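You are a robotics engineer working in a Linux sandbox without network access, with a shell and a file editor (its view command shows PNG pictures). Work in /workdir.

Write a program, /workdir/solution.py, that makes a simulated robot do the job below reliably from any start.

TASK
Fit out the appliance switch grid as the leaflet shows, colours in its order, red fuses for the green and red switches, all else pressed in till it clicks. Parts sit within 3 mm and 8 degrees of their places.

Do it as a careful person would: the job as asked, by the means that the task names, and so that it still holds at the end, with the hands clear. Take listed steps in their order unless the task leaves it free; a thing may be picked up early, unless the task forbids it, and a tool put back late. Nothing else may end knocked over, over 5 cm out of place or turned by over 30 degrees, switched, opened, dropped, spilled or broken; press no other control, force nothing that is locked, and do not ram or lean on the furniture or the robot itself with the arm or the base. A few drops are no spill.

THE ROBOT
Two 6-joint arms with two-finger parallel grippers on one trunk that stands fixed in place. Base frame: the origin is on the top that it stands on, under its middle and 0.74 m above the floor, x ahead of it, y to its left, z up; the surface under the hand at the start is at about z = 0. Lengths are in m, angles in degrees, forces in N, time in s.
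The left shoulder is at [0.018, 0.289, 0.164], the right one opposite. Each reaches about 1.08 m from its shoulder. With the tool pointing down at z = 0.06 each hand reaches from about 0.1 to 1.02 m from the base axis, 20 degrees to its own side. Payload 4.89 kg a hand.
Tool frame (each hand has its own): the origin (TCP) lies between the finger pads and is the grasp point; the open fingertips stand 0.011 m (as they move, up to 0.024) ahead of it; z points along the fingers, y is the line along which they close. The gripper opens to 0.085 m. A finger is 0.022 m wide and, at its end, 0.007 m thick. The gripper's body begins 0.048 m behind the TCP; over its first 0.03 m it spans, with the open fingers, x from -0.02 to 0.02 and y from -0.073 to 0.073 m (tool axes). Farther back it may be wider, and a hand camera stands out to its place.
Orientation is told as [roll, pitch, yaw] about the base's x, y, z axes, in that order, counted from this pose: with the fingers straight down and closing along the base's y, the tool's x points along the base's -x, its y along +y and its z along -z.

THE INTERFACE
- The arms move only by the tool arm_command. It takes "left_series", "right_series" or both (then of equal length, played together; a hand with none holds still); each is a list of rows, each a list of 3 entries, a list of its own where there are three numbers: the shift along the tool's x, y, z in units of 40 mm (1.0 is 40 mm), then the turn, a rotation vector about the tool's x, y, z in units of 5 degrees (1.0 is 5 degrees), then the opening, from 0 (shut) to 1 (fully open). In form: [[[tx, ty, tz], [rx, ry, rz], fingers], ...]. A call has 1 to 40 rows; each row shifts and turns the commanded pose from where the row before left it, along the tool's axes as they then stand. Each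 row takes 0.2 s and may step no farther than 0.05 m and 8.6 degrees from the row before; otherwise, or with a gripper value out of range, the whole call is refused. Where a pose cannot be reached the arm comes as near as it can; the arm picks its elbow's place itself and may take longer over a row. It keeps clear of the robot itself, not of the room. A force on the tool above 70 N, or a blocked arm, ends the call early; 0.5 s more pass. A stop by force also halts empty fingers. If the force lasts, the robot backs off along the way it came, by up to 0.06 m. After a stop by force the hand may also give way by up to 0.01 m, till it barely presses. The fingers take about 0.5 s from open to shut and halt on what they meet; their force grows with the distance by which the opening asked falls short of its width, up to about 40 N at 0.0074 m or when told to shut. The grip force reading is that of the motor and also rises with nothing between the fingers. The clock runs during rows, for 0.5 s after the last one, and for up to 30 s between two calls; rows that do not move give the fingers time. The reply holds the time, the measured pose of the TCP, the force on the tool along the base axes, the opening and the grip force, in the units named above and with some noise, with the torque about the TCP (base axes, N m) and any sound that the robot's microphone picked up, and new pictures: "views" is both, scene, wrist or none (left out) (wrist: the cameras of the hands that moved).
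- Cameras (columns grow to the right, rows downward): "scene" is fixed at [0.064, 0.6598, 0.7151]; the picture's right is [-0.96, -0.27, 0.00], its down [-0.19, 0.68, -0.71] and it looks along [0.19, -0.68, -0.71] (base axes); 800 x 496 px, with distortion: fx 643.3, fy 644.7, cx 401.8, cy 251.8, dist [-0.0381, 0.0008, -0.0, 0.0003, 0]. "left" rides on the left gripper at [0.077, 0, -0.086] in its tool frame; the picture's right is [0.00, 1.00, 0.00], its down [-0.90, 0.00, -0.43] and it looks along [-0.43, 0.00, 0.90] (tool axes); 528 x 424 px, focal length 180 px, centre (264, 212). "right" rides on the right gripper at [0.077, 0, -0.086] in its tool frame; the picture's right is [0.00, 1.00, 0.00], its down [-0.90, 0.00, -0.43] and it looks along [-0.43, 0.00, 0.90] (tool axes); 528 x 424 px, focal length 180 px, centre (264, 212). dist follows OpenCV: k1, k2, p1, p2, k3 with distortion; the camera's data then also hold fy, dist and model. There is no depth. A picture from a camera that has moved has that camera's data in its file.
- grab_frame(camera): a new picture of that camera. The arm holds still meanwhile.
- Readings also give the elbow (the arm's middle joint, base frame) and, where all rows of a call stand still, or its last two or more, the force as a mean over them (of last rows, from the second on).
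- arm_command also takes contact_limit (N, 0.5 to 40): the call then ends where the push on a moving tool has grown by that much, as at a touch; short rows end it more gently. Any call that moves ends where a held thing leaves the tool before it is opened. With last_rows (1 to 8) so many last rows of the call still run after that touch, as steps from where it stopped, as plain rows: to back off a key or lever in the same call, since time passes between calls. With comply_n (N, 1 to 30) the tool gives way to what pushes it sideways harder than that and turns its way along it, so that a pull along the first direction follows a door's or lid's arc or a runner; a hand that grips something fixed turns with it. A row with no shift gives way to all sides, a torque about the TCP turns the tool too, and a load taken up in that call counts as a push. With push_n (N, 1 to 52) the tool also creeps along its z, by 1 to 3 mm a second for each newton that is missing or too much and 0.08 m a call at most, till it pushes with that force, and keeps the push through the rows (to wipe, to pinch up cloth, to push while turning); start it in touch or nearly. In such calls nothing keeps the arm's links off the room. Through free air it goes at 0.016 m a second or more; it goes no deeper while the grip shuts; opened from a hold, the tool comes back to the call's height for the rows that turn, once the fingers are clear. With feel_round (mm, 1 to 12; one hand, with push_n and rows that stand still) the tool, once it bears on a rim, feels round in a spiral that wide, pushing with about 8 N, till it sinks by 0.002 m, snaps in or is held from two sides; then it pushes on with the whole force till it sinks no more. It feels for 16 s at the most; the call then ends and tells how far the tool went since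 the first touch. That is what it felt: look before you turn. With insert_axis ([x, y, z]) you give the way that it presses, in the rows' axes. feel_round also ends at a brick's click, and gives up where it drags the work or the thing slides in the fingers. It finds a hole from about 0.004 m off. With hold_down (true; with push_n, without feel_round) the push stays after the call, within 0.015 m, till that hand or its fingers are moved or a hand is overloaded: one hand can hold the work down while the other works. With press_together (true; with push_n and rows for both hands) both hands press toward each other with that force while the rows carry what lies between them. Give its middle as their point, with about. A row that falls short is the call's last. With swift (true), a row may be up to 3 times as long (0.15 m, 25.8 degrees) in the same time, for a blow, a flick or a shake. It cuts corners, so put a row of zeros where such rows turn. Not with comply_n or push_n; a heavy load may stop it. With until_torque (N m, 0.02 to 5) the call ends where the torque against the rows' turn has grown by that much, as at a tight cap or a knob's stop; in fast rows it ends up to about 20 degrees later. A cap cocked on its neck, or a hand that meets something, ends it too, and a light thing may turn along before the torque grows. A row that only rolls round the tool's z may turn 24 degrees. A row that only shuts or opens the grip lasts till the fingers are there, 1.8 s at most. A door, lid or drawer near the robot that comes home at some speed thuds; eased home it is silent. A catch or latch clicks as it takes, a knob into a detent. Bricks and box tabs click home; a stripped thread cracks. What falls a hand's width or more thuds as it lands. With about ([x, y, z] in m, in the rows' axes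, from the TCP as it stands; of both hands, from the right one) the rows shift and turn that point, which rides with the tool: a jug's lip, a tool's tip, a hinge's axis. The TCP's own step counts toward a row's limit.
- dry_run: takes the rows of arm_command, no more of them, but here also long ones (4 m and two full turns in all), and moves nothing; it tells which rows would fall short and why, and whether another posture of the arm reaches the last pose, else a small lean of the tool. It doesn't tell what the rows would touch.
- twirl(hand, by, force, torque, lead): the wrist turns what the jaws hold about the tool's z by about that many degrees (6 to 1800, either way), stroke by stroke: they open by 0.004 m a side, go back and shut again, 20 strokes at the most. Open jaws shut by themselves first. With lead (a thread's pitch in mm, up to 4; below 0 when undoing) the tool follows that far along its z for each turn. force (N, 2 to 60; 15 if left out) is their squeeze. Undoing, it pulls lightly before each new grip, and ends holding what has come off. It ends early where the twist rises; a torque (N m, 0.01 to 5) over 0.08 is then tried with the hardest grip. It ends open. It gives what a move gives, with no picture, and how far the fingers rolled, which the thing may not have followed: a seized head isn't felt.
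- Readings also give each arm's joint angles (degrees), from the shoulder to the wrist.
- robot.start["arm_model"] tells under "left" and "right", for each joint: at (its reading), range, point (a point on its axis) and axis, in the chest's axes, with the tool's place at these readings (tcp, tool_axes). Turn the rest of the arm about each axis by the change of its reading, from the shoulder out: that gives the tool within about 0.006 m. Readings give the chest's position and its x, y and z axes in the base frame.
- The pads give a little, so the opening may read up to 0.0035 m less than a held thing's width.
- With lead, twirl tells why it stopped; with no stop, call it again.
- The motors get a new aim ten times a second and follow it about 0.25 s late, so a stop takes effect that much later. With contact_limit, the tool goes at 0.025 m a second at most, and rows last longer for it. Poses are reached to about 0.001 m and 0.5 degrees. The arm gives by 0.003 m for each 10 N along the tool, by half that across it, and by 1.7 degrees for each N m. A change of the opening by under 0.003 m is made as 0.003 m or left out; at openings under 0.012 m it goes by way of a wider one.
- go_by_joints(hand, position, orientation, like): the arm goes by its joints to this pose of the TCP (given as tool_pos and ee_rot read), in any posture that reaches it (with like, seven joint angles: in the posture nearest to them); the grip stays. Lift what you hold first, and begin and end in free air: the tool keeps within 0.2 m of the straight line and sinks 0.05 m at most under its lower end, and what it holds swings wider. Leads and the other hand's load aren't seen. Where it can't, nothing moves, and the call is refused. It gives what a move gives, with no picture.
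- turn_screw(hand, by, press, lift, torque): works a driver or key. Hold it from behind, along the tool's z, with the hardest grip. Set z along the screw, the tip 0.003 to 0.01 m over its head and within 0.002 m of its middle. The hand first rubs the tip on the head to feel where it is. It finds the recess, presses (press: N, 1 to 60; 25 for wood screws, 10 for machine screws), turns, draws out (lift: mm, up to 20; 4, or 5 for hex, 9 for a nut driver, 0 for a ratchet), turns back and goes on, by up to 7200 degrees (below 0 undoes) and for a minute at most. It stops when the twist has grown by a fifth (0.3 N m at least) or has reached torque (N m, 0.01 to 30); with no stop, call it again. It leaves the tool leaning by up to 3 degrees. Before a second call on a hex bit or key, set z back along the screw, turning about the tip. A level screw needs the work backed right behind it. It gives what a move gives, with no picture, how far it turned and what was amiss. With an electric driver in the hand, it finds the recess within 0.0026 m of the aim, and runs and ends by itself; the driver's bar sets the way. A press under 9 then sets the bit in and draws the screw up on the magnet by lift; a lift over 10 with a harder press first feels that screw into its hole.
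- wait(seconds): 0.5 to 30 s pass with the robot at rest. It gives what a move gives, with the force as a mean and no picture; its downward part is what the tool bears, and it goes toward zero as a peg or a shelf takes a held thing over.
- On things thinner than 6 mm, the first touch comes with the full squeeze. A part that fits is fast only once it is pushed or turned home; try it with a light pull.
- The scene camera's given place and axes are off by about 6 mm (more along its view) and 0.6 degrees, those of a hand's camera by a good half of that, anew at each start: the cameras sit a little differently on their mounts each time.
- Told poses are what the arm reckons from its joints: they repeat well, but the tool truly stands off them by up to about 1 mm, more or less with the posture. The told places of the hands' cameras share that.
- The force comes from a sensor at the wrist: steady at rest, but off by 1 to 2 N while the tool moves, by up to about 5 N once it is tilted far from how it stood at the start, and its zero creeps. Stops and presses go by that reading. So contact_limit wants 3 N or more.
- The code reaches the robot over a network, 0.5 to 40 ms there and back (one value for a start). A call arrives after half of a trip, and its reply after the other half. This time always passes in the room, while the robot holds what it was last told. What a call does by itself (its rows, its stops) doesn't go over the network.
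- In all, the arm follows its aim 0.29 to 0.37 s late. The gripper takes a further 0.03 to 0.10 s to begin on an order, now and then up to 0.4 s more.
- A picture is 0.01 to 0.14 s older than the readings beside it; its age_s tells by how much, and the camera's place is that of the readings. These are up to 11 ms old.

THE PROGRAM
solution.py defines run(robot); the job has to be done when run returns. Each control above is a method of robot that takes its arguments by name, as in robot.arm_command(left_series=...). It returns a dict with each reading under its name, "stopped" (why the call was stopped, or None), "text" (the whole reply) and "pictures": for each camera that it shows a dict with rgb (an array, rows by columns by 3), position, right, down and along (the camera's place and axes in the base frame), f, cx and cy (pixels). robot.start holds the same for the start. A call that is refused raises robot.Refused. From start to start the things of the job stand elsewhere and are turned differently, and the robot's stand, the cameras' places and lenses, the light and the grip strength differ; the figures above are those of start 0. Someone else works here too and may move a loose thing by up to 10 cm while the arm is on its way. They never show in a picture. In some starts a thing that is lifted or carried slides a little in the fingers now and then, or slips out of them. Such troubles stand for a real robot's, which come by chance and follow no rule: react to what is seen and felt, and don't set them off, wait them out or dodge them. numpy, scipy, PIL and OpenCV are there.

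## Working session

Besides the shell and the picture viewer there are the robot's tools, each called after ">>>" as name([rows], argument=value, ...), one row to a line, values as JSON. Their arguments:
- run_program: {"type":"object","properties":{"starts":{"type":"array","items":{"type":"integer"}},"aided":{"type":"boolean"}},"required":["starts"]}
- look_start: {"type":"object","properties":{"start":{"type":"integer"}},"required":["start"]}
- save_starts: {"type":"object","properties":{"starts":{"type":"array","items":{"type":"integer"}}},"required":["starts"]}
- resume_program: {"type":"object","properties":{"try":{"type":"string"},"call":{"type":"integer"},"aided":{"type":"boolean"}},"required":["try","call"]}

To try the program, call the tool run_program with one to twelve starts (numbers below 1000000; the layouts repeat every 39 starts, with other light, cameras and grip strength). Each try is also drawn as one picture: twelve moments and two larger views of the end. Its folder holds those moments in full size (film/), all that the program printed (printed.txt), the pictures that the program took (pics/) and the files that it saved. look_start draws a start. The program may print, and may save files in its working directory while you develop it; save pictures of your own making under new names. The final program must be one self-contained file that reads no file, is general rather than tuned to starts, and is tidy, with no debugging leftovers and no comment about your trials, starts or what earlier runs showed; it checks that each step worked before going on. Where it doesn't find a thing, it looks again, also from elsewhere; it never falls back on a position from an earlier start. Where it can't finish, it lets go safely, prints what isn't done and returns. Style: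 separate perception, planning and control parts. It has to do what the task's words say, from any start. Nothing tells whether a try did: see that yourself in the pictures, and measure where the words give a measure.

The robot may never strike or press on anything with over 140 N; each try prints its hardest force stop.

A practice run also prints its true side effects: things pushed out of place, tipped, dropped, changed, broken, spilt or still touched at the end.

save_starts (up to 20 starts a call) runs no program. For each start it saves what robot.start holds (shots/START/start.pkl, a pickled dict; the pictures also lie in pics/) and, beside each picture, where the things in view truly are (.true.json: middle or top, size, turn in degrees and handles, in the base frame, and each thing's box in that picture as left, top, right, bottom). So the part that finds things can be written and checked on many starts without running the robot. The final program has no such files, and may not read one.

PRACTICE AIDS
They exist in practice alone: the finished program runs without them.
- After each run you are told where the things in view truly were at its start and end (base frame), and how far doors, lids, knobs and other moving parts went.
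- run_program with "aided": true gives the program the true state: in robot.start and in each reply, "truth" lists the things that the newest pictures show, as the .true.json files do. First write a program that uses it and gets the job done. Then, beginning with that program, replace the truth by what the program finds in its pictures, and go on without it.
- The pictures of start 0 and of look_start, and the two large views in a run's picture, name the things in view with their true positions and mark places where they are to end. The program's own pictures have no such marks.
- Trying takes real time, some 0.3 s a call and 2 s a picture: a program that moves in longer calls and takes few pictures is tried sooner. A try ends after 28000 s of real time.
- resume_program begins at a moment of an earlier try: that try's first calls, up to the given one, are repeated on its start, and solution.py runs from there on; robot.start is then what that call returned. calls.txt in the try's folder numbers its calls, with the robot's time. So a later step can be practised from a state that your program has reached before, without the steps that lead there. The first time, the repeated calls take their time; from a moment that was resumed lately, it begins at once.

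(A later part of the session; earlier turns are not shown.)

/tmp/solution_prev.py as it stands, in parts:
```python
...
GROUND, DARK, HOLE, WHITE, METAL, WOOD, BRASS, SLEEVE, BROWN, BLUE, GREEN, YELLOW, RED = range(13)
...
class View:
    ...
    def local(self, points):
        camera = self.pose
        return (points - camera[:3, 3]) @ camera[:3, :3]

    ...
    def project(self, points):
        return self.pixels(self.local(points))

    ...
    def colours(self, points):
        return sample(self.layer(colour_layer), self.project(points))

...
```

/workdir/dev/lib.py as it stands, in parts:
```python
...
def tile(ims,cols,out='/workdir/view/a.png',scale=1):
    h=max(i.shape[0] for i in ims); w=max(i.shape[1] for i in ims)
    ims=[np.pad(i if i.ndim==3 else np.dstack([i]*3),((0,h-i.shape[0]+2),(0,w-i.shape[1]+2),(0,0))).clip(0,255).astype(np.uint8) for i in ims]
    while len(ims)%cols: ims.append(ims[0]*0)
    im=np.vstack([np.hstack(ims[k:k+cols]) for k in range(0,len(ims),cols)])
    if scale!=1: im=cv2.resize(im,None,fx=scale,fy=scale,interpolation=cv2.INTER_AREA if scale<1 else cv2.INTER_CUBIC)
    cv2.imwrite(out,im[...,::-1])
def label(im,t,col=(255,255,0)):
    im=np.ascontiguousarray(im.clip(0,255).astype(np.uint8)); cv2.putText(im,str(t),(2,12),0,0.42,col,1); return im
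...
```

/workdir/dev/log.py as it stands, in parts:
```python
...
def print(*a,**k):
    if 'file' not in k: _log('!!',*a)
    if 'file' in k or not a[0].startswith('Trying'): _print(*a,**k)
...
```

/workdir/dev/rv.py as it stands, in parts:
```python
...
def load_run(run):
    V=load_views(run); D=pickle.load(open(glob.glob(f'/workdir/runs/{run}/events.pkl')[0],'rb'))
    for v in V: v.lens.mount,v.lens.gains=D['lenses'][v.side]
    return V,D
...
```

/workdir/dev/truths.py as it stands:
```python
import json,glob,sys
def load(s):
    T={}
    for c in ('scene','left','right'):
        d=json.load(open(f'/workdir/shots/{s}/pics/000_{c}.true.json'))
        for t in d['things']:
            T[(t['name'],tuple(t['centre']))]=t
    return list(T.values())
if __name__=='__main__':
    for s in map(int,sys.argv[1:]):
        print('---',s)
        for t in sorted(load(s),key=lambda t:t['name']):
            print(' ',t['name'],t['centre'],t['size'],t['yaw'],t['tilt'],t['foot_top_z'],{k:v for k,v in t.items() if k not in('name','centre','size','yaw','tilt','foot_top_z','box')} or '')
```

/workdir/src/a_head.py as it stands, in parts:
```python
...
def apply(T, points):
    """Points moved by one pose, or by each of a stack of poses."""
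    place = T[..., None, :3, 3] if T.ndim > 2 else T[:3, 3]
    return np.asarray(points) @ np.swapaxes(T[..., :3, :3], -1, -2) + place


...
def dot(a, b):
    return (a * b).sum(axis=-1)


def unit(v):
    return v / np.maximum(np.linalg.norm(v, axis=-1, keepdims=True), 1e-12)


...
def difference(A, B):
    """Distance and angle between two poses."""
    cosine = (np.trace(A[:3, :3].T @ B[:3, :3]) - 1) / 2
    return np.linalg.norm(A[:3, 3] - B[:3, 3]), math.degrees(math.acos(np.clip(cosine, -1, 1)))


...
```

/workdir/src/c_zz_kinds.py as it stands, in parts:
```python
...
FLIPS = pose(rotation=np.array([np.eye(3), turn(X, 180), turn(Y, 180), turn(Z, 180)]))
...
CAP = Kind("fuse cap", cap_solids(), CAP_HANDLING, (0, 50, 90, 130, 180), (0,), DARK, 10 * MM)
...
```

View /workdir/view/s427.png

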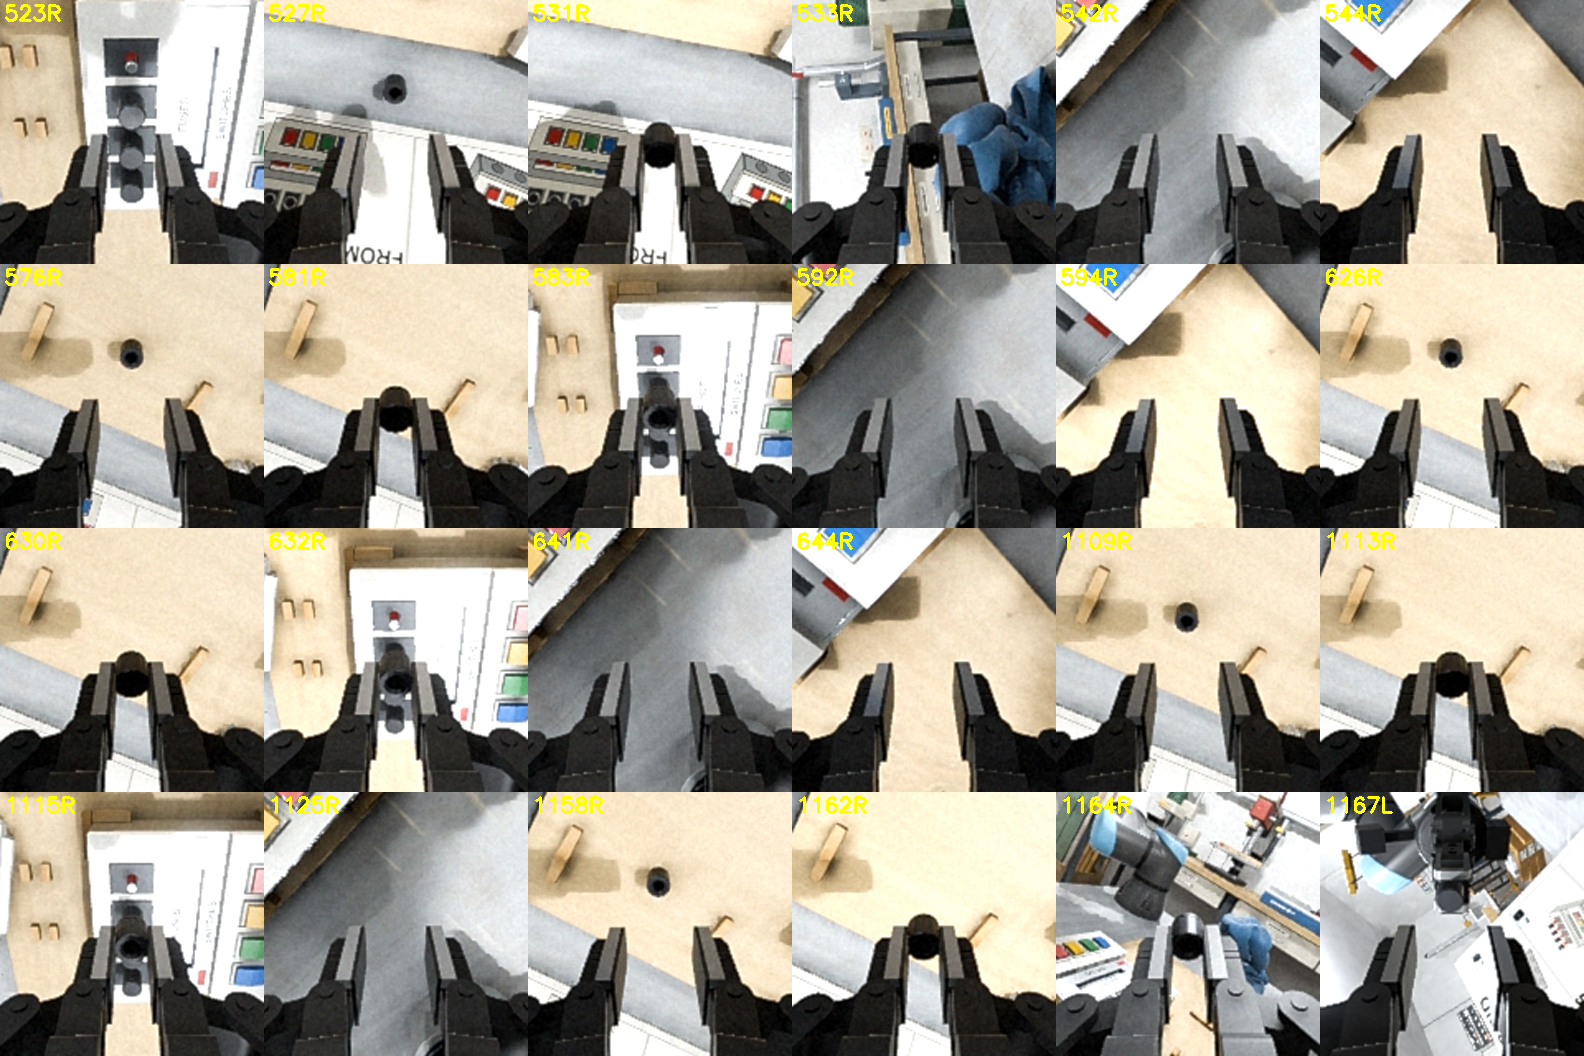

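```bash
cd /workdir; cat src/g_b_grips.py
```

```text
# ----------------------------------------------------------------------------
# Planning: grips, handovers and the way into the box
# ----------------------------------------------------------------------------

FINGER_ROOMS = np.array([7, 3.5, 1.5]) * MM
LEANS = np.array([0, 12, -12, 24, -24])
RELEASE = 6 * MM
PICK_BACK, HANDOVER_BACK = 0.07, 0.05
HOVER, HIGH_HOVER = 9 * MM, 0.05
EASY_POSTURE = np.array([15.0, 5.0, 100.0, 100.0, 90.0, 0.0])
MEETING_ZONE, MEETING_ROOM = ((0.2, -0.22, 0.14), (0.42, 0.22, 0.28)), 0.01
DRAG = 0.016


def hand_at(gap):
    return hand_balls(round(min(gap, FULL_GAP) / MM))


def backed(tool, distance):
    return tool @ pose(-distance * Z)


def strain(joints):
    return np.linalg.norm((joints - EASY_POSTURE) * JOINT_WEIGHTS, axis=-1)


def grips_all_round(grips, symmetries):
    """The poses, widths, depths and merits of these grips on each of the part's like sides."""
    poses = symmetries[:, None] @ np.array([grip.pose for grip in grips])
    figures = np.tile([(grip.width, grip.depth, grip.merit) for grip in grips], (len(symmetries), 1))
    return poses.reshape(-1, 4, 4), *figures.T


def plan_seating(world, slot, side, grip):
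    """The seat, among those that the part's symmetry allows, that suits this arm and grip; None if none does."""
    handling = slot.kind.handling
    seats = slot.seat @ handling.symmetries
    tools = world.board @ seats @ grip.pose
    upright = tools[:, 2, 2] < -0.9
    if not upright.any():
        return None
    seats, tools, obstacles = seats[upright], tools[upright], world.obstacles()
    joints = joints_for(side, tools)
    rooms = np.min([free_space(side, obstacles, hand_at(grip.width + more)).room(joints) for more in (0, RELEASE)]
                   + [free_space(side, obstacles, hand_at(grip.width)).room(
                       joints_for(side, shifted(tools, (handling.engage + HIGH_HOVER) * Z))) - 0.01], axis=0)
    if rooms.max() < -0.5 * MM:
        return None
    along_row = np.abs(tools[:, :3, 1] @ world.board[:3, 0])
    return seats[np.argmax(np.minimum(rooms, 2 * MM) / MM + 3 * along_row - np.nan_to_num(strain(joints)) / 50
                           - 1000 * (rooms < -0.5 * MM))]


def plan_press(world, slot, effort):
    """The arm and the tool's pose that put the fingertips on the seated part, for the least effort."""
    gap, level = slot.kind.handling.press
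    world = world.without(world.part_in(slot))
    world.slots = [other for other in world.slots if other is not slot]
    obstacles, options = world.obstacles(), []
    for side, grip in itertools.product(SIDES, top_grips(gap / MM, level / MM, 0)):
        tool = world.board @ slot.seat @ grip.pose
        joints = joints_for(side, shifted(np.array([tool, tool]), np.outer([0.005, 0.05], Z)))
        if free_space(side, obstacles, hand_at(gap)).room(joints).min() > 0:
            options.append((effort(side, joints[1]), side, tool))
    return min(options, key=lambda option: option[0])[1:] if options else None


def plan_meeting(world, giver, held, taken, random):
    """The pose of a part in free air at which one arm can take it from the other; None if there is none."""
    taker, count, obstacles = other_side(giver), 30000, world.airspace()
    poses = pose(random.uniform(*MEETING_ZONE, (count, 3)), Rotation.random(count, random).as_matrix())
    giving, taking = hand_at(held.width + 2 * RELEASE), hand_at(taken.width + 2 * FINGER_ROOMS[0])
    ways = [(giver, held.pose), (taker, taken.pose), (giver, backed(held.pose, HANDOVER_BACK)),
            (taker, backed(taken.pose, HANDOVER_BACK))]
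    joints = np.array([joints_for(side, poses @ grip) for side, grip in ways])
    able = np.flatnonzero(np.all([comfortable(postures) for postures in joints], axis=0))
    for (side, _), postures in zip(ways[2:], joints[2:]):
        flanges = forward(side, postures[able])[1][:, LINK_OF_BALL > FOREARM_LINK][:, ::2]
        able = able[obstacles.distance(flanges, LINK_RADII[-1]) > LINK_SLACK + MEETING_ROOM]
    costs = strain(joints[0]) + strain(joints[1]) + 300 * poses[:, 2, 3] + 25 * world.over_box(poses[:, :3, 3], 0.03)
    for index in able[np.argsort(costs[able])[:60]]:
        give, take, give_back, take_back = joints[:, index]
        spaces = Space(giver, giving, obstacles, take, taking), Space(taker, taking, obstacles, give, giving)
        if (all(space.room(back)[0] > MEETING_ROOM and space.room(close, meeting=True)[0] > MEETING_ROOM
                for space, close, back in zip(spaces, (give, take), (give_back, take_back)))
                and free_space(giver, obstacles, giving).room(give)[0] > MEETING_ROOM):
            return poses[index]
    return None


def hands_apart(held, grips):
    """For each of these grips, how near the hand comes to one that holds the part already."""
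    holding = placed(held.pose, np.vstack([hand_at(held.width), hand_at(held.width + 2 * RELEASE)]))
    gaps = []
    for grip in grips:
        hand = np.vstack([hand_at(grip.width), hand_at(grip.width + 2 * FINGER_ROOMS[0])])
        tools = np.array([backed(grip.pose, back) for back in (0, 0.01, 0.025)])
        gaps.append(ball_distance(apply(tools, hand[:, :3]), hand[:, 3], holding[:, :3], holding[:, 3]).min())
    return np.array(gaps)


def plan_handover(world, slot, giver, held, least_gap, random):
    """A grip by which the other hand can fit the part, and the part's pose for the handover; or None."""
    handling = slot.kind.handling
    grips = [grip for grip in map(Grip, *grips_all_round(handling.fitting, handling.symmetries))
             if grip.pose[:3, 2] @ held.pose[:3, 2] < 0.4]
    gaps = hands_apart(held, grips)
    camera_away = np.array([grip.pose[:3, 0] @ held.pose[:3, 2] for grip in grips])
    merits = np.minimum(gaps, 6 * MM) / MM + [grip.merit for grip in grips] + 3 * camera_away
    suitable = (grips[index] for index in np.argsort(-merits) if gaps[index] > least_gap
                and plan_seating(world, slot, other_side(giver), grips[index]) is not None)
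    for grip in itertools.islice(suitable, 4):
        meeting = plan_meeting(world, giver, held, grip, random)
        if meeting is not None:
            return grip, meeting
    return None


@dataclass(eq=False)
class Pick:
    """reach: the tool's pose in the part's frame before the fingers shut and turn the part square to them;
    leeway: by how much the fingers may stop short of it."""
    part: Part
    side: str
    grip: Grip
    reach: np.ndarray
    opening: float
    leeway: float
    merit: float


def pick_rooms(obstacles, side, tools, width, opening):
    """The clearance of an arm at each of these tool poses, with the fingers open and shut."""
    hand = np.vstack([hand_at(opening), hand_at(width)])
    rooms = np.zeros(len(tools))
    for balls in (hand[hand[:, 3] <= MM], hand):
        free = rooms > -3 * MM
        rooms[free] = obstacles.distance(apply(tools[free], balls[:, :3]), balls[:, 3])
    free, space = rooms > -3 * MM, free_space(side, obstacles, hand_at(opening))
    for way, spare in ((tools, 0), (backed(tools, PICK_BACK), 0.008), (shifted(tools, PICK_BACK * Z), 0.008)):
        rooms[free] = np.minimum(rooms[free], space.room(joints_for(side, way[free])) - spare)
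    return rooms


def pick_options(world, part, least_room):
    """The ways to take hold of a part, from the best on."""
    handling, obstacles = part.kind.handling, world.without(part).obstacles()
    poses, widths, depths, merits = grips_all_round(handling.fitting + handling.lifting, handling.symmetries)
    leans = np.array([pose(0.015 * Z, turn(X, lean)) @ pose(-0.015 * Z) for lean in LEANS])
    downward = np.flatnonzero((part.pose @ poses)[:, 2, 2] < -0.45)
    tools = part.pose @ poses[downward, None] @ leans
    leeways = (depths[downward, None] - LEAST_DEPTH * MM
               - np.outer(widths[downward] / 2, np.tan(np.radians(np.abs(LEANS)))))
    hopes = np.full((len(SIDES), len(FINGER_ROOMS), *tools.shape[:2]), -np.inf)
    for hope, side in zip(hopes, SIDES):
        joints = joints_for(side, tools)
        able = (comfortable(joints) & (tools[..., 2, 2].ravel() < -0.6)).reshape(tools.shape[:2])
        able &= (leeways > 0) & (not part.kind.solids[0].round) | (LEANS == 0)
        costs = strain(joints).reshape(able.shape) / 25 + np.abs(LEANS) / 1.8 + 15 * tools[..., 2, 2]
        for failed in (tool for failed_side, tool in part.failed_grips if failed_side == side):
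            costs += 8 * ((tools[..., :3, :3] * failed[:3, :3]).sum(axis=(2, 3)) > 2.85)
        hope[:, able] = (merits[downward, None] - costs)[able] + 3 * np.log(FINGER_ROOMS / MM)[:, None]
    order = np.argsort(-hopes, axis=None)[:np.isfinite(hopes).sum()]
    waiting = []
    for batch in np.array_split(order, 1 + len(order) // 600):
        arms, rooms, rows, columns = np.unravel_index(batch, hopes.shape)
        own = downward[rows]
        openings = widths[own] + 2 * FINGER_ROOMS[rooms] + np.abs(LEANS)[columns] * 0.5 * MM
        settings = np.column_stack([arms, widths[own], openings])
        for arm, width, opening in np.unique(settings, axis=0):
            alike, side = np.flatnonzero((settings == (arm, width, opening)).all(axis=1)), SIDES[int(arm)]
            clearances = pick_rooms(obstacles, side, tools[rows[alike], columns[alike]], width, opening)
            waiting += [Pick(part, side, Grip(poses[own[k]], width), poses[own[k]] @ leans[columns[k]], opening,
                             leeways[rows[k], columns[k]], hopes.flat[batch[k]] + crowding(room))
                        for k, room in zip(alike, clearances) if room > least_room]
        waiting.sort(key=lambda pick: pick.merit)
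        while waiting and waiting[-1].merit >= hopes.flat[batch[-1]]:
            yield waiting.pop()
    yield from reversed(waiting)


def crowding(room):
    """What it costs a pick to have so little room."""
    return min(room / MM - 5, 0) + 3 * min(room / MM - 2.5, 0)


def plan_pick(world, part, slot, random):
    """The best pick that leads to the slot, or else one that at least gets the part out into the open; or None."""
    rest = world.without(part)
    obstacles, roundabout, dead_ends = rest.obstacles(), None, []
    least_room = (0.5 + 1.2 * min(part.misses, 2)) * MM
    for pick in itertools.islice(pick_options(world, part, least_room), 200):
        tool, grip = part.pose @ pick.reach, pick.grip
        if any(side == pick.side and near(T, grip.pose, 4 * MM, 10) for side, T in dead_ends):
            continue
        space = free_space(pick.side, obstacles, hand_at(pick.opening))
        if space.line_room(backed(tool, PICK_BACK), tool) < least_room:
            continue
        if (plan_seating(rest, slot, pick.side, grip) is not None
                or plan_handover(rest, slot, pick.side, grip, 1.5 * MM, random) is not None):
            return pick
        pick.merit -= 14
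        roundabout = roundabout or pick
        dead_ends.append((pick.side, grip.pose))
        if len(dead_ends) == 10:
            break
    return roundabout


def plan_put_down(world, side, bulk):
    """A pose with the tool pointing down from which what it holds can be lowered onto free ground; or None."""
    around, (low, high) = world.around(), world.region()
    spots = grid(*(np.arange(a + 0.04, b - 0.04, 0.025) for a, b in zip(low, high)), [0.0]).reshape(-1, 3)
    nearby = grid(*[np.linspace(-0.05, 0.05, 21)] * 2, [0.0]).reshape(-1, 3)
    spots = spots[np.ptp(around.floor(spots[:, None] + nearby), axis=1) < MM]
    spots[:, 2] = around.floor(spots) + (bulk[:, 2] + bulk[:, 3]).max() + 0.015
    tools = pose(spots[:, None], np.array([tool_axes(yaw) for yaw in range(0, 360, 90)])).reshape(-1, 4, 4)
    space = free_space(side, world.obstacles(), bulk)
    joints, above = joints_for(side, tools), joints_for(side, shifted(tools, PICK_BACK * Z))
    able = np.flatnonzero(np.minimum(space.room(joints), space.room(above)) > 0.013)
    return tools[able[strain(joints[able]).argmin()]] if len(able) else None


def plan_drag(world, part):
    """For a part that is hemmed in: an arm, the pose of its shut fingers on top, and a shift that frees it; or None."""
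    rest, skin = world.without(part), apply(part.pose, part.kind.skin)
    around, obstacles = rest.around(), rest.obstacles()
    top = np.append(part.pose[:2, 3], skin[:, 2].max())
    halo = skin[:, None] + grid(*[[-DRAG, 0, DRAG]] * 2, [0]).reshape(-1, 3)
    stands = np.array([SHOULDER * MIRROR[side] for side in SIDES] + [-0.03 * X])

    def hindrance(shift):
        way = skin + np.linspace(0.1, 1, 10)[:, None, None] * shift
        blocked, crowded = around.floor(way) > way[..., 2] + 2 * MM, around.floor(halo + shift) > part.pose[2, 3]
        headroom = obstacles.distance((top + shift + FAR * Z)[None], 0.0)
        to_robot = np.linalg.norm((top + shift - stands)[:, :2], axis=1).min()
        return 20 * blocked.mean() + crowded.mean() - 10 * (headroom + min(to_robot, 0.18)) + np.linalg.norm(shift)

    shifts = [length * turn(Z, angle) @ X for angle in range(0, 360, 30) for length in (DRAG, 2 * DRAG)]
    axes = np.array([tool_axes(yaw, pitch) for yaw in range(0, 360, 15) for pitch in (0, 25, -25, 48, -48)])
    tips = fingertip(0) * Z - np.outer(np.sign(axes[:, 2, 0].round(3)), HALF_FINGER * MM * X)
    on_top = pose(top - (axes @ tips[..., None])[..., 0], axes)
    for lead, shift in itertools.product((0, 0.4, 0.7), sorted(shifts, key=hindrance)[:3]):
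        options, tools = [], shifted(on_top, lead * part.kind.half.min() * unit(shift))
        for side in SIDES:
            space, ways = free_space(side, obstacles, hand_at(0)), (0, shift, PICK_BACK * Z, shift + PICK_BACK * Z)
            rooms = np.min([space.room(joints_for(side, shifted(tools, way))) for way in ways], axis=0)
            costs = strain(joints_for(side, tools)) + 500 * axes[:, 2, 2] - 5 * np.minimum(rooms / MM, 8)
            options += [(cost, side, tool) for cost, tool, room in zip(costs, tools, rooms) if room > 0]
        if options:
            return (*min(options, key=lambda option: option[0])[1:], shift)
    return None
```

```bash
cd /workdir; ls dev; ls -d runs/*/events.pkl | wc -l; cat dev/replay.py 2>/dev/null | head -40; grep -n "cannot take the fuse cap" runs/03*/log.txt | head -20
```

```text
arm0.py
audit.py
ba.py
base.py
e11.py
e12.py
e13.py
e14.py
e15.py
e15b.py
e16.py
ed.py
exp1.py
fake_pop.py
fitcol.py
fitcol2.py
found103.pkl
found104.pkl
found115.pkl
found78.pkl
found79.pkl
found92.pkl
found93.pkl
found94.pkl
found98.pkl
fuse_cols.py
fuse_sheet.py
gt.pkl
gt.py
kin.py
layout.py
lib.py
log.py
log.txt
m1.py
m2.py
m3.py
m4.py
m5.py
m6.py
m7.py
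m8.py
measure.py
mont.py
ovh.py
p181.pkl
probe181.py
probe_mast.py
probe_pop.py
rect.py
rv.py
sheet.py
stat.pkl
stats1.py
t1.py
t10.py
t11.py
t12.py
t13.py
t14.py
t2.py
t20.py
t21.py
t22.py
t23.py
t3.py
t30.py
t31.py
t32.py
t33.py
t34.py
t35.py
t36.py
t37.py
t38.py
t39.py
t4.py
t40.py
t41.py
t42.py
t43.py
t44.py
t45.py
t46.py
t47.py
t48.py
t49.py
t5.py
t50.py
t51.py
t52.py
t53.py
t54.py
t55.py
t6.py
t7.py
t8.py
t9.py
tr.sh
truths.py
world103.pkl
world104.pkl
world115.pkl
world78.pkl
world79.pkl
world92.pkl
world93.pkl
world94.pkl
world98.pkl
world99.pkl
51
runs/032_start186/log.txt:286:[481 940s 1535r p145] !! Trying again: the other hand cannot take the fuse cap
runs/032_start188/log.txt:348:[692 1383s 2077r p213] !! Trying again: the other hand cannot take the fuse cap
runs/032_start231/log.txt:746:[600 1180s 1813r p180] !! Trying again: the other hand cannot take the fuse cap
runs/036_start301/log.txt:358:[579 1114s 1478r p167] !! Trying again: the other hand cannot take the fuse cap
```

```bash
cd /workdir; cat dev/rv.py; cat dev/lib.py | head -40; for f in 032_start186:286 032_start188:348 032_start231:746 036_start301:358; do d=${f%:*}; n=${f#*:}; echo == $d; sed -n "$((n-8)),${n}p" runs/$d/log.txt | cut -c1-150; done
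```

```text
from lib import *
def load_run(run):
    V=load_views(run); D=pickle.load(open(glob.glob(f'/workdir/runs/{run}/events.pkl')[0],'rb'))
    for v in V: v.lens.mount,v.lens.gains=D['lenses'][v.side]
    return V,D
def kinds(order=(BLUE,GREEN,YELLOW,RED)):
    return {k.name:k for k in [*SWITCHES.values(),HOLDER,PLATE,*FUSES.values(),CAP,strip_kind(order)]}
def world_of(V,D,which=0):
    e=[e for e in D['events'] if e[0]=='update'][which]; info=e[6]
    W=World(info['board'],info['leaflet'],D['cloth']); order=read_order(V[:60],W.leaflet) or (BLUE,GREEN,YELLOW,RED)
    W.expect([x for st in leaflet_steps(order) for x in st]); K={p.kind.name:p.kind for p in W.lost}
    for n,T in e[5]: W._take_in(K[n],T)
    for s,d in zip(W.slots,info['done']): s.done=d
    return W,K
def show(V,D,pics,K=None,size=260,cols=4,margin=14,both=True):
    K=K or kinds(); ims=[]
    for e in D['events']:
        if e[0] in('held','confirm') and e[2][0] in pics:
            v=V[e[2][0]]; k=K[e[1]]
            a=overlay(v,[(k.shape,e[5]),(k.shape,e[3],(255,0,255))][:1+both],box='auto',size=size,margin=margin)
            ims.append(label(a,f'{e[2][0]} {e[0]} {e[6]:.2f}'))
    tile(ims,cols)
if __name__=='__main__':
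    V,D=load_run(sys.argv[1]); show(V,D,[int(a) for a in sys.argv[2:]])
import glob,pickle,sys,time,os,json
os.environ.setdefault('OMP_NUM_THREADS','1'); os.environ.setdefault('OPENBLAS_NUM_THREADS','1')
sys.path.insert(0,'/workdir/dev')
for f in sorted(glob.glob('/workdir/src/*.py')): exec(compile(open(f).read(),f,'exec'))
cv2.setNumThreads(1)
np.set_printoptions(suppress=True,linewidth=200,precision=4)
import truths
def robot_balls(side,joints,gaps):
    out=[MAST]
    for s in SIDES:
        T,l=forward(s,joints[s]); out.append(np.c_[l[0],LINK_RADII][:-3 if s==side else None])
        if s!=side: out.append(placed(T[0],hand_balls(round(gaps[s]*1000))))
    return np.vstack(out)
def load_views(run):
    L=pickle.load(open(glob.glob(f'/workdir/runs/{run}/views.pkl')[0],'rb')); lens={s:Lens() for s in SIDES}
    V=[]
    for d in L:
        if d['picture']['rgb'].ndim<3: d['picture']['rgb']=cv2.imdecode(d['picture']['rgb'],1)
        v=View(d['picture'],d['side'],lens[d['side']],hand_balls(round(d['gaps'][d['side']]*1000))[:-2],robot_balls(d['side'],d['joints'],d['gaps'])); v.log=d; V.append(v)
    return V
def png_views(pattern,mounts=None,gap=85):
    lens={s:Lens() for s in SIDES}; V=[]
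    for s,m in (mounts or {}).items(): lens[s].mount=pose(np.array(m[:3])*MM,Rotation.from_rotvec(m[3:],degrees=True).as_matrix())
    for f in sorted(glob.glob(pattern)):
        side=f[:-4].split('_')[-1]
        if side=='scene': continue
        d=json.load(open(f[:-3]+'json')); d['rgb']=cv2.imread(f)[...,::-1].copy()
        v=View(d,side,lens[side],hand_balls(gap)[:-2],MAST); v.name=f.split('/')[-1][:-4]; V.append(v)
    return V
def tile(ims,cols,out='/workdir/view/a.png',scale=1):
    h=max(i.shape[0] for i in ims); w=max(i.shape[1] for i in ims)
    ims=[np.pad(i if i.ndim==3 else np.dstack([i]*3),((0,h-i.shape[0]+2),(0,w-i.shape[1]+2),(0,0))).clip(0,255).astype(np.uint8) for i in ims]
    while len(ims)%cols: ims.append(ims[0]*0)
    im=np.vstack([np.hstack(ims[k:k+cols]) for k in range(0,len(ims),cols)])
    if scale!=1: im=cv2.resize(im,None,fx=scale,fy=scale,interpolation=cv2.INTER_AREA if scale<1 else cv2.INTER_CUBIC)
    cv2.imwrite(out,im[...,::-1])
def label(im,t,col=(255,255,0)):
    im=np.ascontiguousarray(im.clip(0,255).astype(np.uint8)); cv2.putText(im,str(t),(2,12),0,0.42,col,1); return im
def overlay(view,items,zoom=2,box=None,gamma=0.8,margin=8,size=None,lines=False):
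    """items: (shape,pose[,colour]); box: crop x0,y0,x1,y1 or 'auto'"""
== 032_start186
[472 920s 1515r p143]   board d 0.1 0.5 0.3 -0.0 0.3 0.1
[472 920s 1515r p143]   clicked True
[472 920s 1516r p143] PICK fuse cap right at 478.5 -75.1 8.0 -3.1 -90.0 2.8 w 15.8 open 29.8 merit 32 tilt 4
[477 932s 1526r p144]   confirm fuse cap 0.72 d 0.0 0.6 0.0 0.0 0.0 0.3
[479 936s 1529r p144]   feel left -0.4 -0.1 0.0 0.0 0.2 -0.1 F 0 -0 1
[480 938s 1531r p144]   shut 16.0 F -0 0 1
[481 940s 1535r p145]   fit_held fuse cap 0.65 d -0.3 0.6 -0.0 -0.0 -142.8 -109.6
[481 940s 1535r p145] HANDOVER from right
[481 940s 1535r p145] !! Trying again: the other hand cannot take the fuse cap
== 032_start188
[683 1351s 2036r p211]   board d -0.3 -0.0 0.8 0.0 0.1 -0.0
[683 1351s 2036r p211]   clicked True
[683 1351s 2050r p211] PICK fuse cap right at 475.5 -151.2 8.0 -127.2 -0.4 -127.2 w 15.8 open 29.8 merit 9 tilt 0
[688 1376s 2068r p212]   confirm fuse cap 0.67 d 0.6 -0.4 -0.0 -0.0 0.0 -0.3
[690 1380s 2072r p212]   feel left -0.1 0.4 -0.2 -0.2 0.1 0.1 F -1 0 2
[691 1381s 2073r p212]   shut 16.1 F -1 0 1
[692 1383s 2077r p213]   fit_held fuse cap 0.55 d -0.2 -0.1 -0.1 -0.0 0.0 -0.0
[692 1383s 2077r p213] HANDOVER from right
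[692 1383s 2077r p213] !! Trying again: the other hand cannot take the fuse cap
== 032_start231
[596 1171s 1797r p178]    text: head pan, tilt: [-1.8, 61.6]
[596 1171s 1797r p178]   shut 15.9 F -0 0 1
[597 1173s 1800r p179]    text: head pan, tilt: [-1.8, 61.6]
[597 1173s 1801r p179]   fit_held fuse cap 0.35 d -0.0 0.2 0.1 -0.0 0.0 0.0
[597 1173s 1801r p179] HANDOVER from left
[599 1179s 1809r p180]    text: head pan, tilt: [-1.8, 61.6]
[599 1179s 1809r p180]   fit_held fuse cap 0.21 d -0.1 -0.3 -0.0 -0.0 -173.8 -46.6
[600 1180s 1810r p180]    text: head pan, tilt: [-1.8, 61.6]
[600 1180s 1813r p180] !! Trying again: the other hand cannot take the fuse cap
== 036_start301
[570 1094s 1462r p165]   board d 0.4 -0.3 0.1 0.1 0.2 -0.1
[570 1094s 1462r p165]   clicked True
[570 1094s 1463r p165] PICK fuse cap left at 182.6 -98.6 8.0 120.3 20.4 121.5 w 15.8 open 29.8 merit 32 tilt 0
[575 1106s 1471r p166]   confirm fuse cap 0.47 d 0.1 0.1 -0.0 0.0 -0.0 -0.8
[577 1110s 1474r p166]   feel left 0.0 0.5 0.0 -0.1 0.1 0.0 F -0 0 1
[578 1112s 1475r p166]   shut 16.0 F 0 0 1
[579 1114s 1478r p167]   fit_held fuse cap 0.27 d -0.2 -0.2 -0.1 -0.0 -173.8 -46.6
[579 1114s 1478r p167] HANDOVER from left
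[579 1114s 1478r p167] !! Trying again: the other hand cannot take the fuse cap
```

```bash
cd /workdir; cat > dev/t60.py <<'P'
from rv import *
out=[]
for d in sorted(glob.glob('/workdir/runs/*/events.pkl')):
    run=d.split('/')[-2]
    if int(run[:3])<20: continue
    try: V,D=load_run(run)
    except Exception as e: print(run,e); continue
    seq=0
    for e in D['events']:
        if e[1]!='fuse cap' or e[0] not in('held','confirm'): continue
        if e[0]=='confirm': seq+=1
        v=V[e[2][0]]; T=e[5]
        hole=[s.rims[0] for s in CAP.solids if s.material==HOLE][0]; mid=hole.mean(0)
        P=T@FLIPS[:2]; f=dot(unit(v.eye-apply(P,mid[None])[:,0]),P[:,:3,2])*-1; k=f.argmax()
        lv=[np.percentile(v.colours(apply(P[k],mid+s*(hole-mid))).mean(1),40) for s in(0.3,1.45)]
        px=v.project(T[:3,3]); r=int(0.018/v.local(T[:3,3])[2]*v.focal)
        crop=cv2.getRectSubPix(v.rgb,(2*r,2*r),tuple(map(float,px)))
        out.append(dict(run=run,seq=seq,type=e[0],pic=e[2][0],flip=difference(e[3],T)[1]>90 and e[3][:3,2]@T[:3,2]<0,hole=k==0,facing=f[k],inner=lv[0],rim=lv[1],share=e[6],crop=crop,
            own=e[4] is not None and difference(e[4],v.tool)[0]<0.01,expected=e[3],tool=e[4],T=T,view=(v.log['picture'],v.side,v.lens,v.log['gaps'])))
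pickle.dump(out,open('/workdir/dev/caps.pkl','wb')); print(len(out))
P
cd dev; time python t60.py; cat > t61.py <<'P'
from lib import *
O=pickle.load(open('caps.pkl','rb')); H=[o for o in O if o['type']=='held']
print(len(H),'flips',sum(o['flip'] for o in H))
ims=[]
for o in H:
    if o['flip']:
        im=cv2.resize((255*(o['crop']/255)**0.5).astype(np.uint8),(170,170),interpolation=cv2.INTER_CUBIC)
        im=label(im,f"{o['run'][1:3]}/{o['run'][9:]} p{o['pic']} {'own' if o['own'] else ''}"); cv2.putText(im,f"{'HOLE' if o['hole'] else 'shut'} f{o['facing']:.1f} {o['inner']:.0f}/{o['rim']:.0f} {o['share']:.2f}",(2,164),0,0.42,(0,255,0),1); ims.append(im)
tile(ims,8)
P
python t61.py
```

```text
745
547 flips 8
real	1m49.404s
user	1m46.142s
sys	0m2.952s
```

View /workdir/view/a.png

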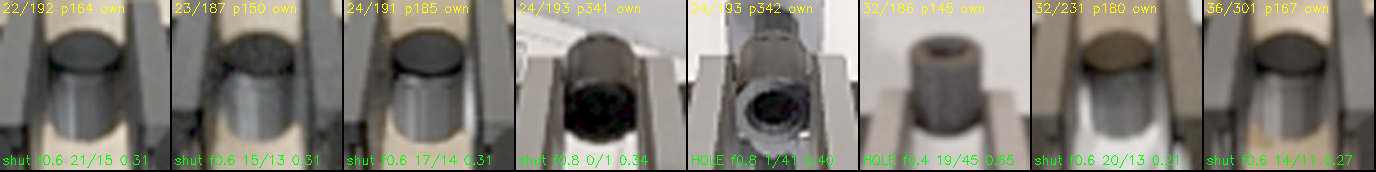

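```bash
cd /workdir/dev; cat > t62.py <<'P'
from lib import *
O=[o for o in pickle.load(open('caps.pkl','rb')) if o['facing']>0.3]
for lo,hi in((0,2),(2,4),(4,7),(7,10),(10,15),(15,25),(25,50),(50,300)):
    for hole in(True,False):
        r=np.array([np.log((o['rim']+8)/(o['inner']+8)) for o in O if lo<=o['rim']<hi and o['hole']==hole])
        if len(r): print(f'rim {lo}-{hi}','HOLE' if hole else 'shut',len(r),np.round(np.percentile(r,[0,10,50,90,100]),2))
for n in '531 581 583 630 632 1113 1162'.split():
    im=cv2.imread(f'/workdir/runs/040_start427/pics/{n}_right.png').mean(2); print(n,im[236:250:2,258:271:2].round().astype(int).tolist()[1:6])
P
python t62.py; cd ..; python - <<'P'
import cv2,numpy as np,json,glob
rows=[]
for run in ('039_start406','040_start421','040_start425'):
    fs=sorted(glob.glob(f'runs/{run}/pics/*_left.json')+glob.glob(f'runs/{run}/pics/*_right.json'),key=lambda f:int(f.split('/')[-1].split('_')[0]))
    print(run,' '.join(f.split('/')[-1].split('_')[0]+f.split('_')[-1][0].upper()+('' if abs(json.load(open(f))['position'][2]-0.205)>0.002 else '*') for f in fs[-85:]))
P
```

```text
rim 0-2 shut 2 [-0.13 -0.11 -0.01  0.08  0.11]
rim 2-4 HOLE 1 [0.21 0.21 0.21 0.21 0.21]
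rim 2-4 shut 9 [-0.22 -0.21 -0.13 -0.05 -0.04]
rim 4-7 HOLE 8 [0.4  0.41 0.48 0.58 0.61]
rim 4-7 shut 25 [-0.26 -0.23 -0.17 -0.01  0.03]
rim 7-10 HOLE 5 [0.6  0.61 0.72 0.74 0.75]
rim 7-10 shut 52 [-0.48 -0.26 -0.18 -0.08  0.01]
rim 10-15 HOLE 10 [-0.26  0.66  0.89  1.04  1.04]
rim 10-15 shut 148 [-0.49 -0.29 -0.19 -0.09  0.08]
rim 15-25 HOLE 9 [0.1  0.26 0.97 1.2  1.21]
rim 15-25 shut 91 [-0.34 -0.28 -0.14  0.01  0.16]
rim 25-50 HOLE 21 [0.1  0.3  0.74 1.78 1.89]
rim 25-50 shut 208 [-0.4  -0.2  -0.07  0.03  0.34]
rim 50-300 HOLE 2 [1.72 1.83 2.29 2.76 2.87]
rim 50-300 shut 148 [-0.24 -0.1  -0.03  0.03  0.3 ]
531 [[12, 13, 7, 4, 7, 5, 2], [2, 0, 0, 1, 0, 1, 7], [0, 0, 0, 0, 0, 2, 2], [0, 0, 2, 1, 0, 0, 2], [2, 0, 1, 2, 0, 0, 1]]
581 [[0, 0, 3, 0, 2, 1, 0], [0, 0, 0, 0, 0, 5, 3], [2, 0, 0, 2, 1, 1, 5], [0, 0, 1, 2, 1, 6, 2], [1, 1, 1, 1, 2, 0, 4]]
583 [[60, 48, 17, 9, 16, 11, 8], [47, 1, 2, 2, 1, 15, 16], [3, 2, 1, 2, 2, 4, 11], [9, 0, 4, 2, 0, 4, 6], [15, 6, 6, 4, 5, 1, 11]]
630 [[0, 0, 0, 5, 2, 0, 2], [2, 0, 0, 0, 0, 0, 3], [0, 1, 0, 0, 0, 0, 2], [3, 1, 3, 0, 1, 0, 0], [0, 0, 0, 0, 3, 5, 2]]
632 [[64, 45, 31, 20, 20, 16, 15], [64, 14, 3, 1, 6, 13, 9], [15, 0, 3, 0, 3, 4, 12], [8, 2, 6, 3, 3, 4, 8], [14, 1, 1, 0, 1, 2, 12]]
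1113 [[5, 3, 0, 3, 0, 1, 7], [0, 0, 1, 0, 0, 0, 2], [0, 2, 1, 0, 0, 0, 0], [3, 2, 0, 0, 0, 0, 0], [2, 0, 0, 2, 2, 0, 0]]
1162 [[0, 0, 0, 0, 3, 1, 0], [4, 0, 2, 1, 0, 2, 0], [0, 0, 1, 2, 0, 5, 6], [0, 0, 1, 4, 2, 0, 6], [1, 3, 0, 0, 0, 4, 3]]
039_start406 437L 440L 444L 446L 447L 454L 460R 464R 466R 467R* 474R 480L 484L 486L* 495L* 500R* 502R* 504R* 506R* 508R* 510R* 512R* 514R* 516R* 520L* 522L* 524L* 526L* 530L 534L* 536L 546L* 550R* 552R* 554R* 556R* 558R* 560R* 562R* 564R* 566R* 571L* 573L* 575L* 577L* 580L 585L* 587L 590R 599R 600R 607R 611R 615R 617R 618R 624R 627R 632R 640R* 642R* 646L* 648L* 650L* 652L* 656R* 658R* 660R* 662R* 664R* 666R* 668R* 671R* 676L 680L 682L 685R 694R 695R* 701R 704R 709R 711R 712R 719R
040_start421 411L 413L 414L 419L 422L 426L 428L 429L 436L 439L 443L 445L 446L 452L 456L 460L 462L 463L 470L 473L 477L 479L 481L 488L 491L 495L 498L 499L 506L 509L 513L 515L 517L* 524L 527L 531L 533L 534L 542L 545L 549L 559R* 562R* 564R* 566R* 568R* 570R* 572R* 574R* 576R* 578R* 582L* 584L* 586L* 588L* 594R 598R 606R* 608R* 610R* 612R* 614R* 616R* 618R* 620R* 625L* 627L* 629L* 631L* 633L* 635L* 640R 644R 646R 649L 659L 660L* 666L 671R 675R 677R 680L 689L 691L 698L
040_start425 402R 407R 409R 410R 416R 424R 430L 434L 436L 437L 444L 447L 452L 454L 455L 461L 464L 468L 470L 471L 479L 482L 486L 488L 489L 496L 502R 506R 508R 509R* 516R 521L 526L 528L 529L* 536L 539L 543L 545L 546L 554L 557L 561L 569L* 573R* 575R* 578R* 580R* 582R* 584R* 586R* 588R* 592L* 594L* 596L* 598L* 603R 608R 616R* 618R* 622L* 624L* 626L* 628L* 630L* 632L* 634L* 636L* 639L* 643R* 645R* 648R 652R 654R 657L 669L 670L* 677L 682R 686R 688R 691L 700L 702L 709L
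```

```bash
cd /workdir; python - <<'P'
import cv2,numpy as np,json
S=[('040_start421','545L 549L 594R 598R 640R 644R 646R 649L'),('040_start425','557L 561L 603R 608R 648R 652R 654R 657L'),('039_start406','480L 484L 486L 530L 534L 536L 580L 585L'),('039_start406','587L 590R 627R 632R 676L 680L 682L 685R')]
rows=[]
for run,names in S:
  ims=[]
  for n in names.split():
    f=f"runs/{run}/pics/{n[:-1]}_{'left' if n[-1]=='L' else 'right'}"
    im=cv2.imread(f+'.png')[180:280,214:314]; im=cv2.resize((255*(im/255)**0.55).astype(np.uint8),None,fx=2,fy=2,interpolation=cv2.INTER_CUBIC); cv2.putText(im,run[-3:]+' '+n,(4,16),0,0.5,(0,255,255),2); ims.append(im)
  rows.append(np.hstack(ims))
cv2.imwrite('view/caps.png',np.vstack(rows))
P
```

```text
(no output)
```

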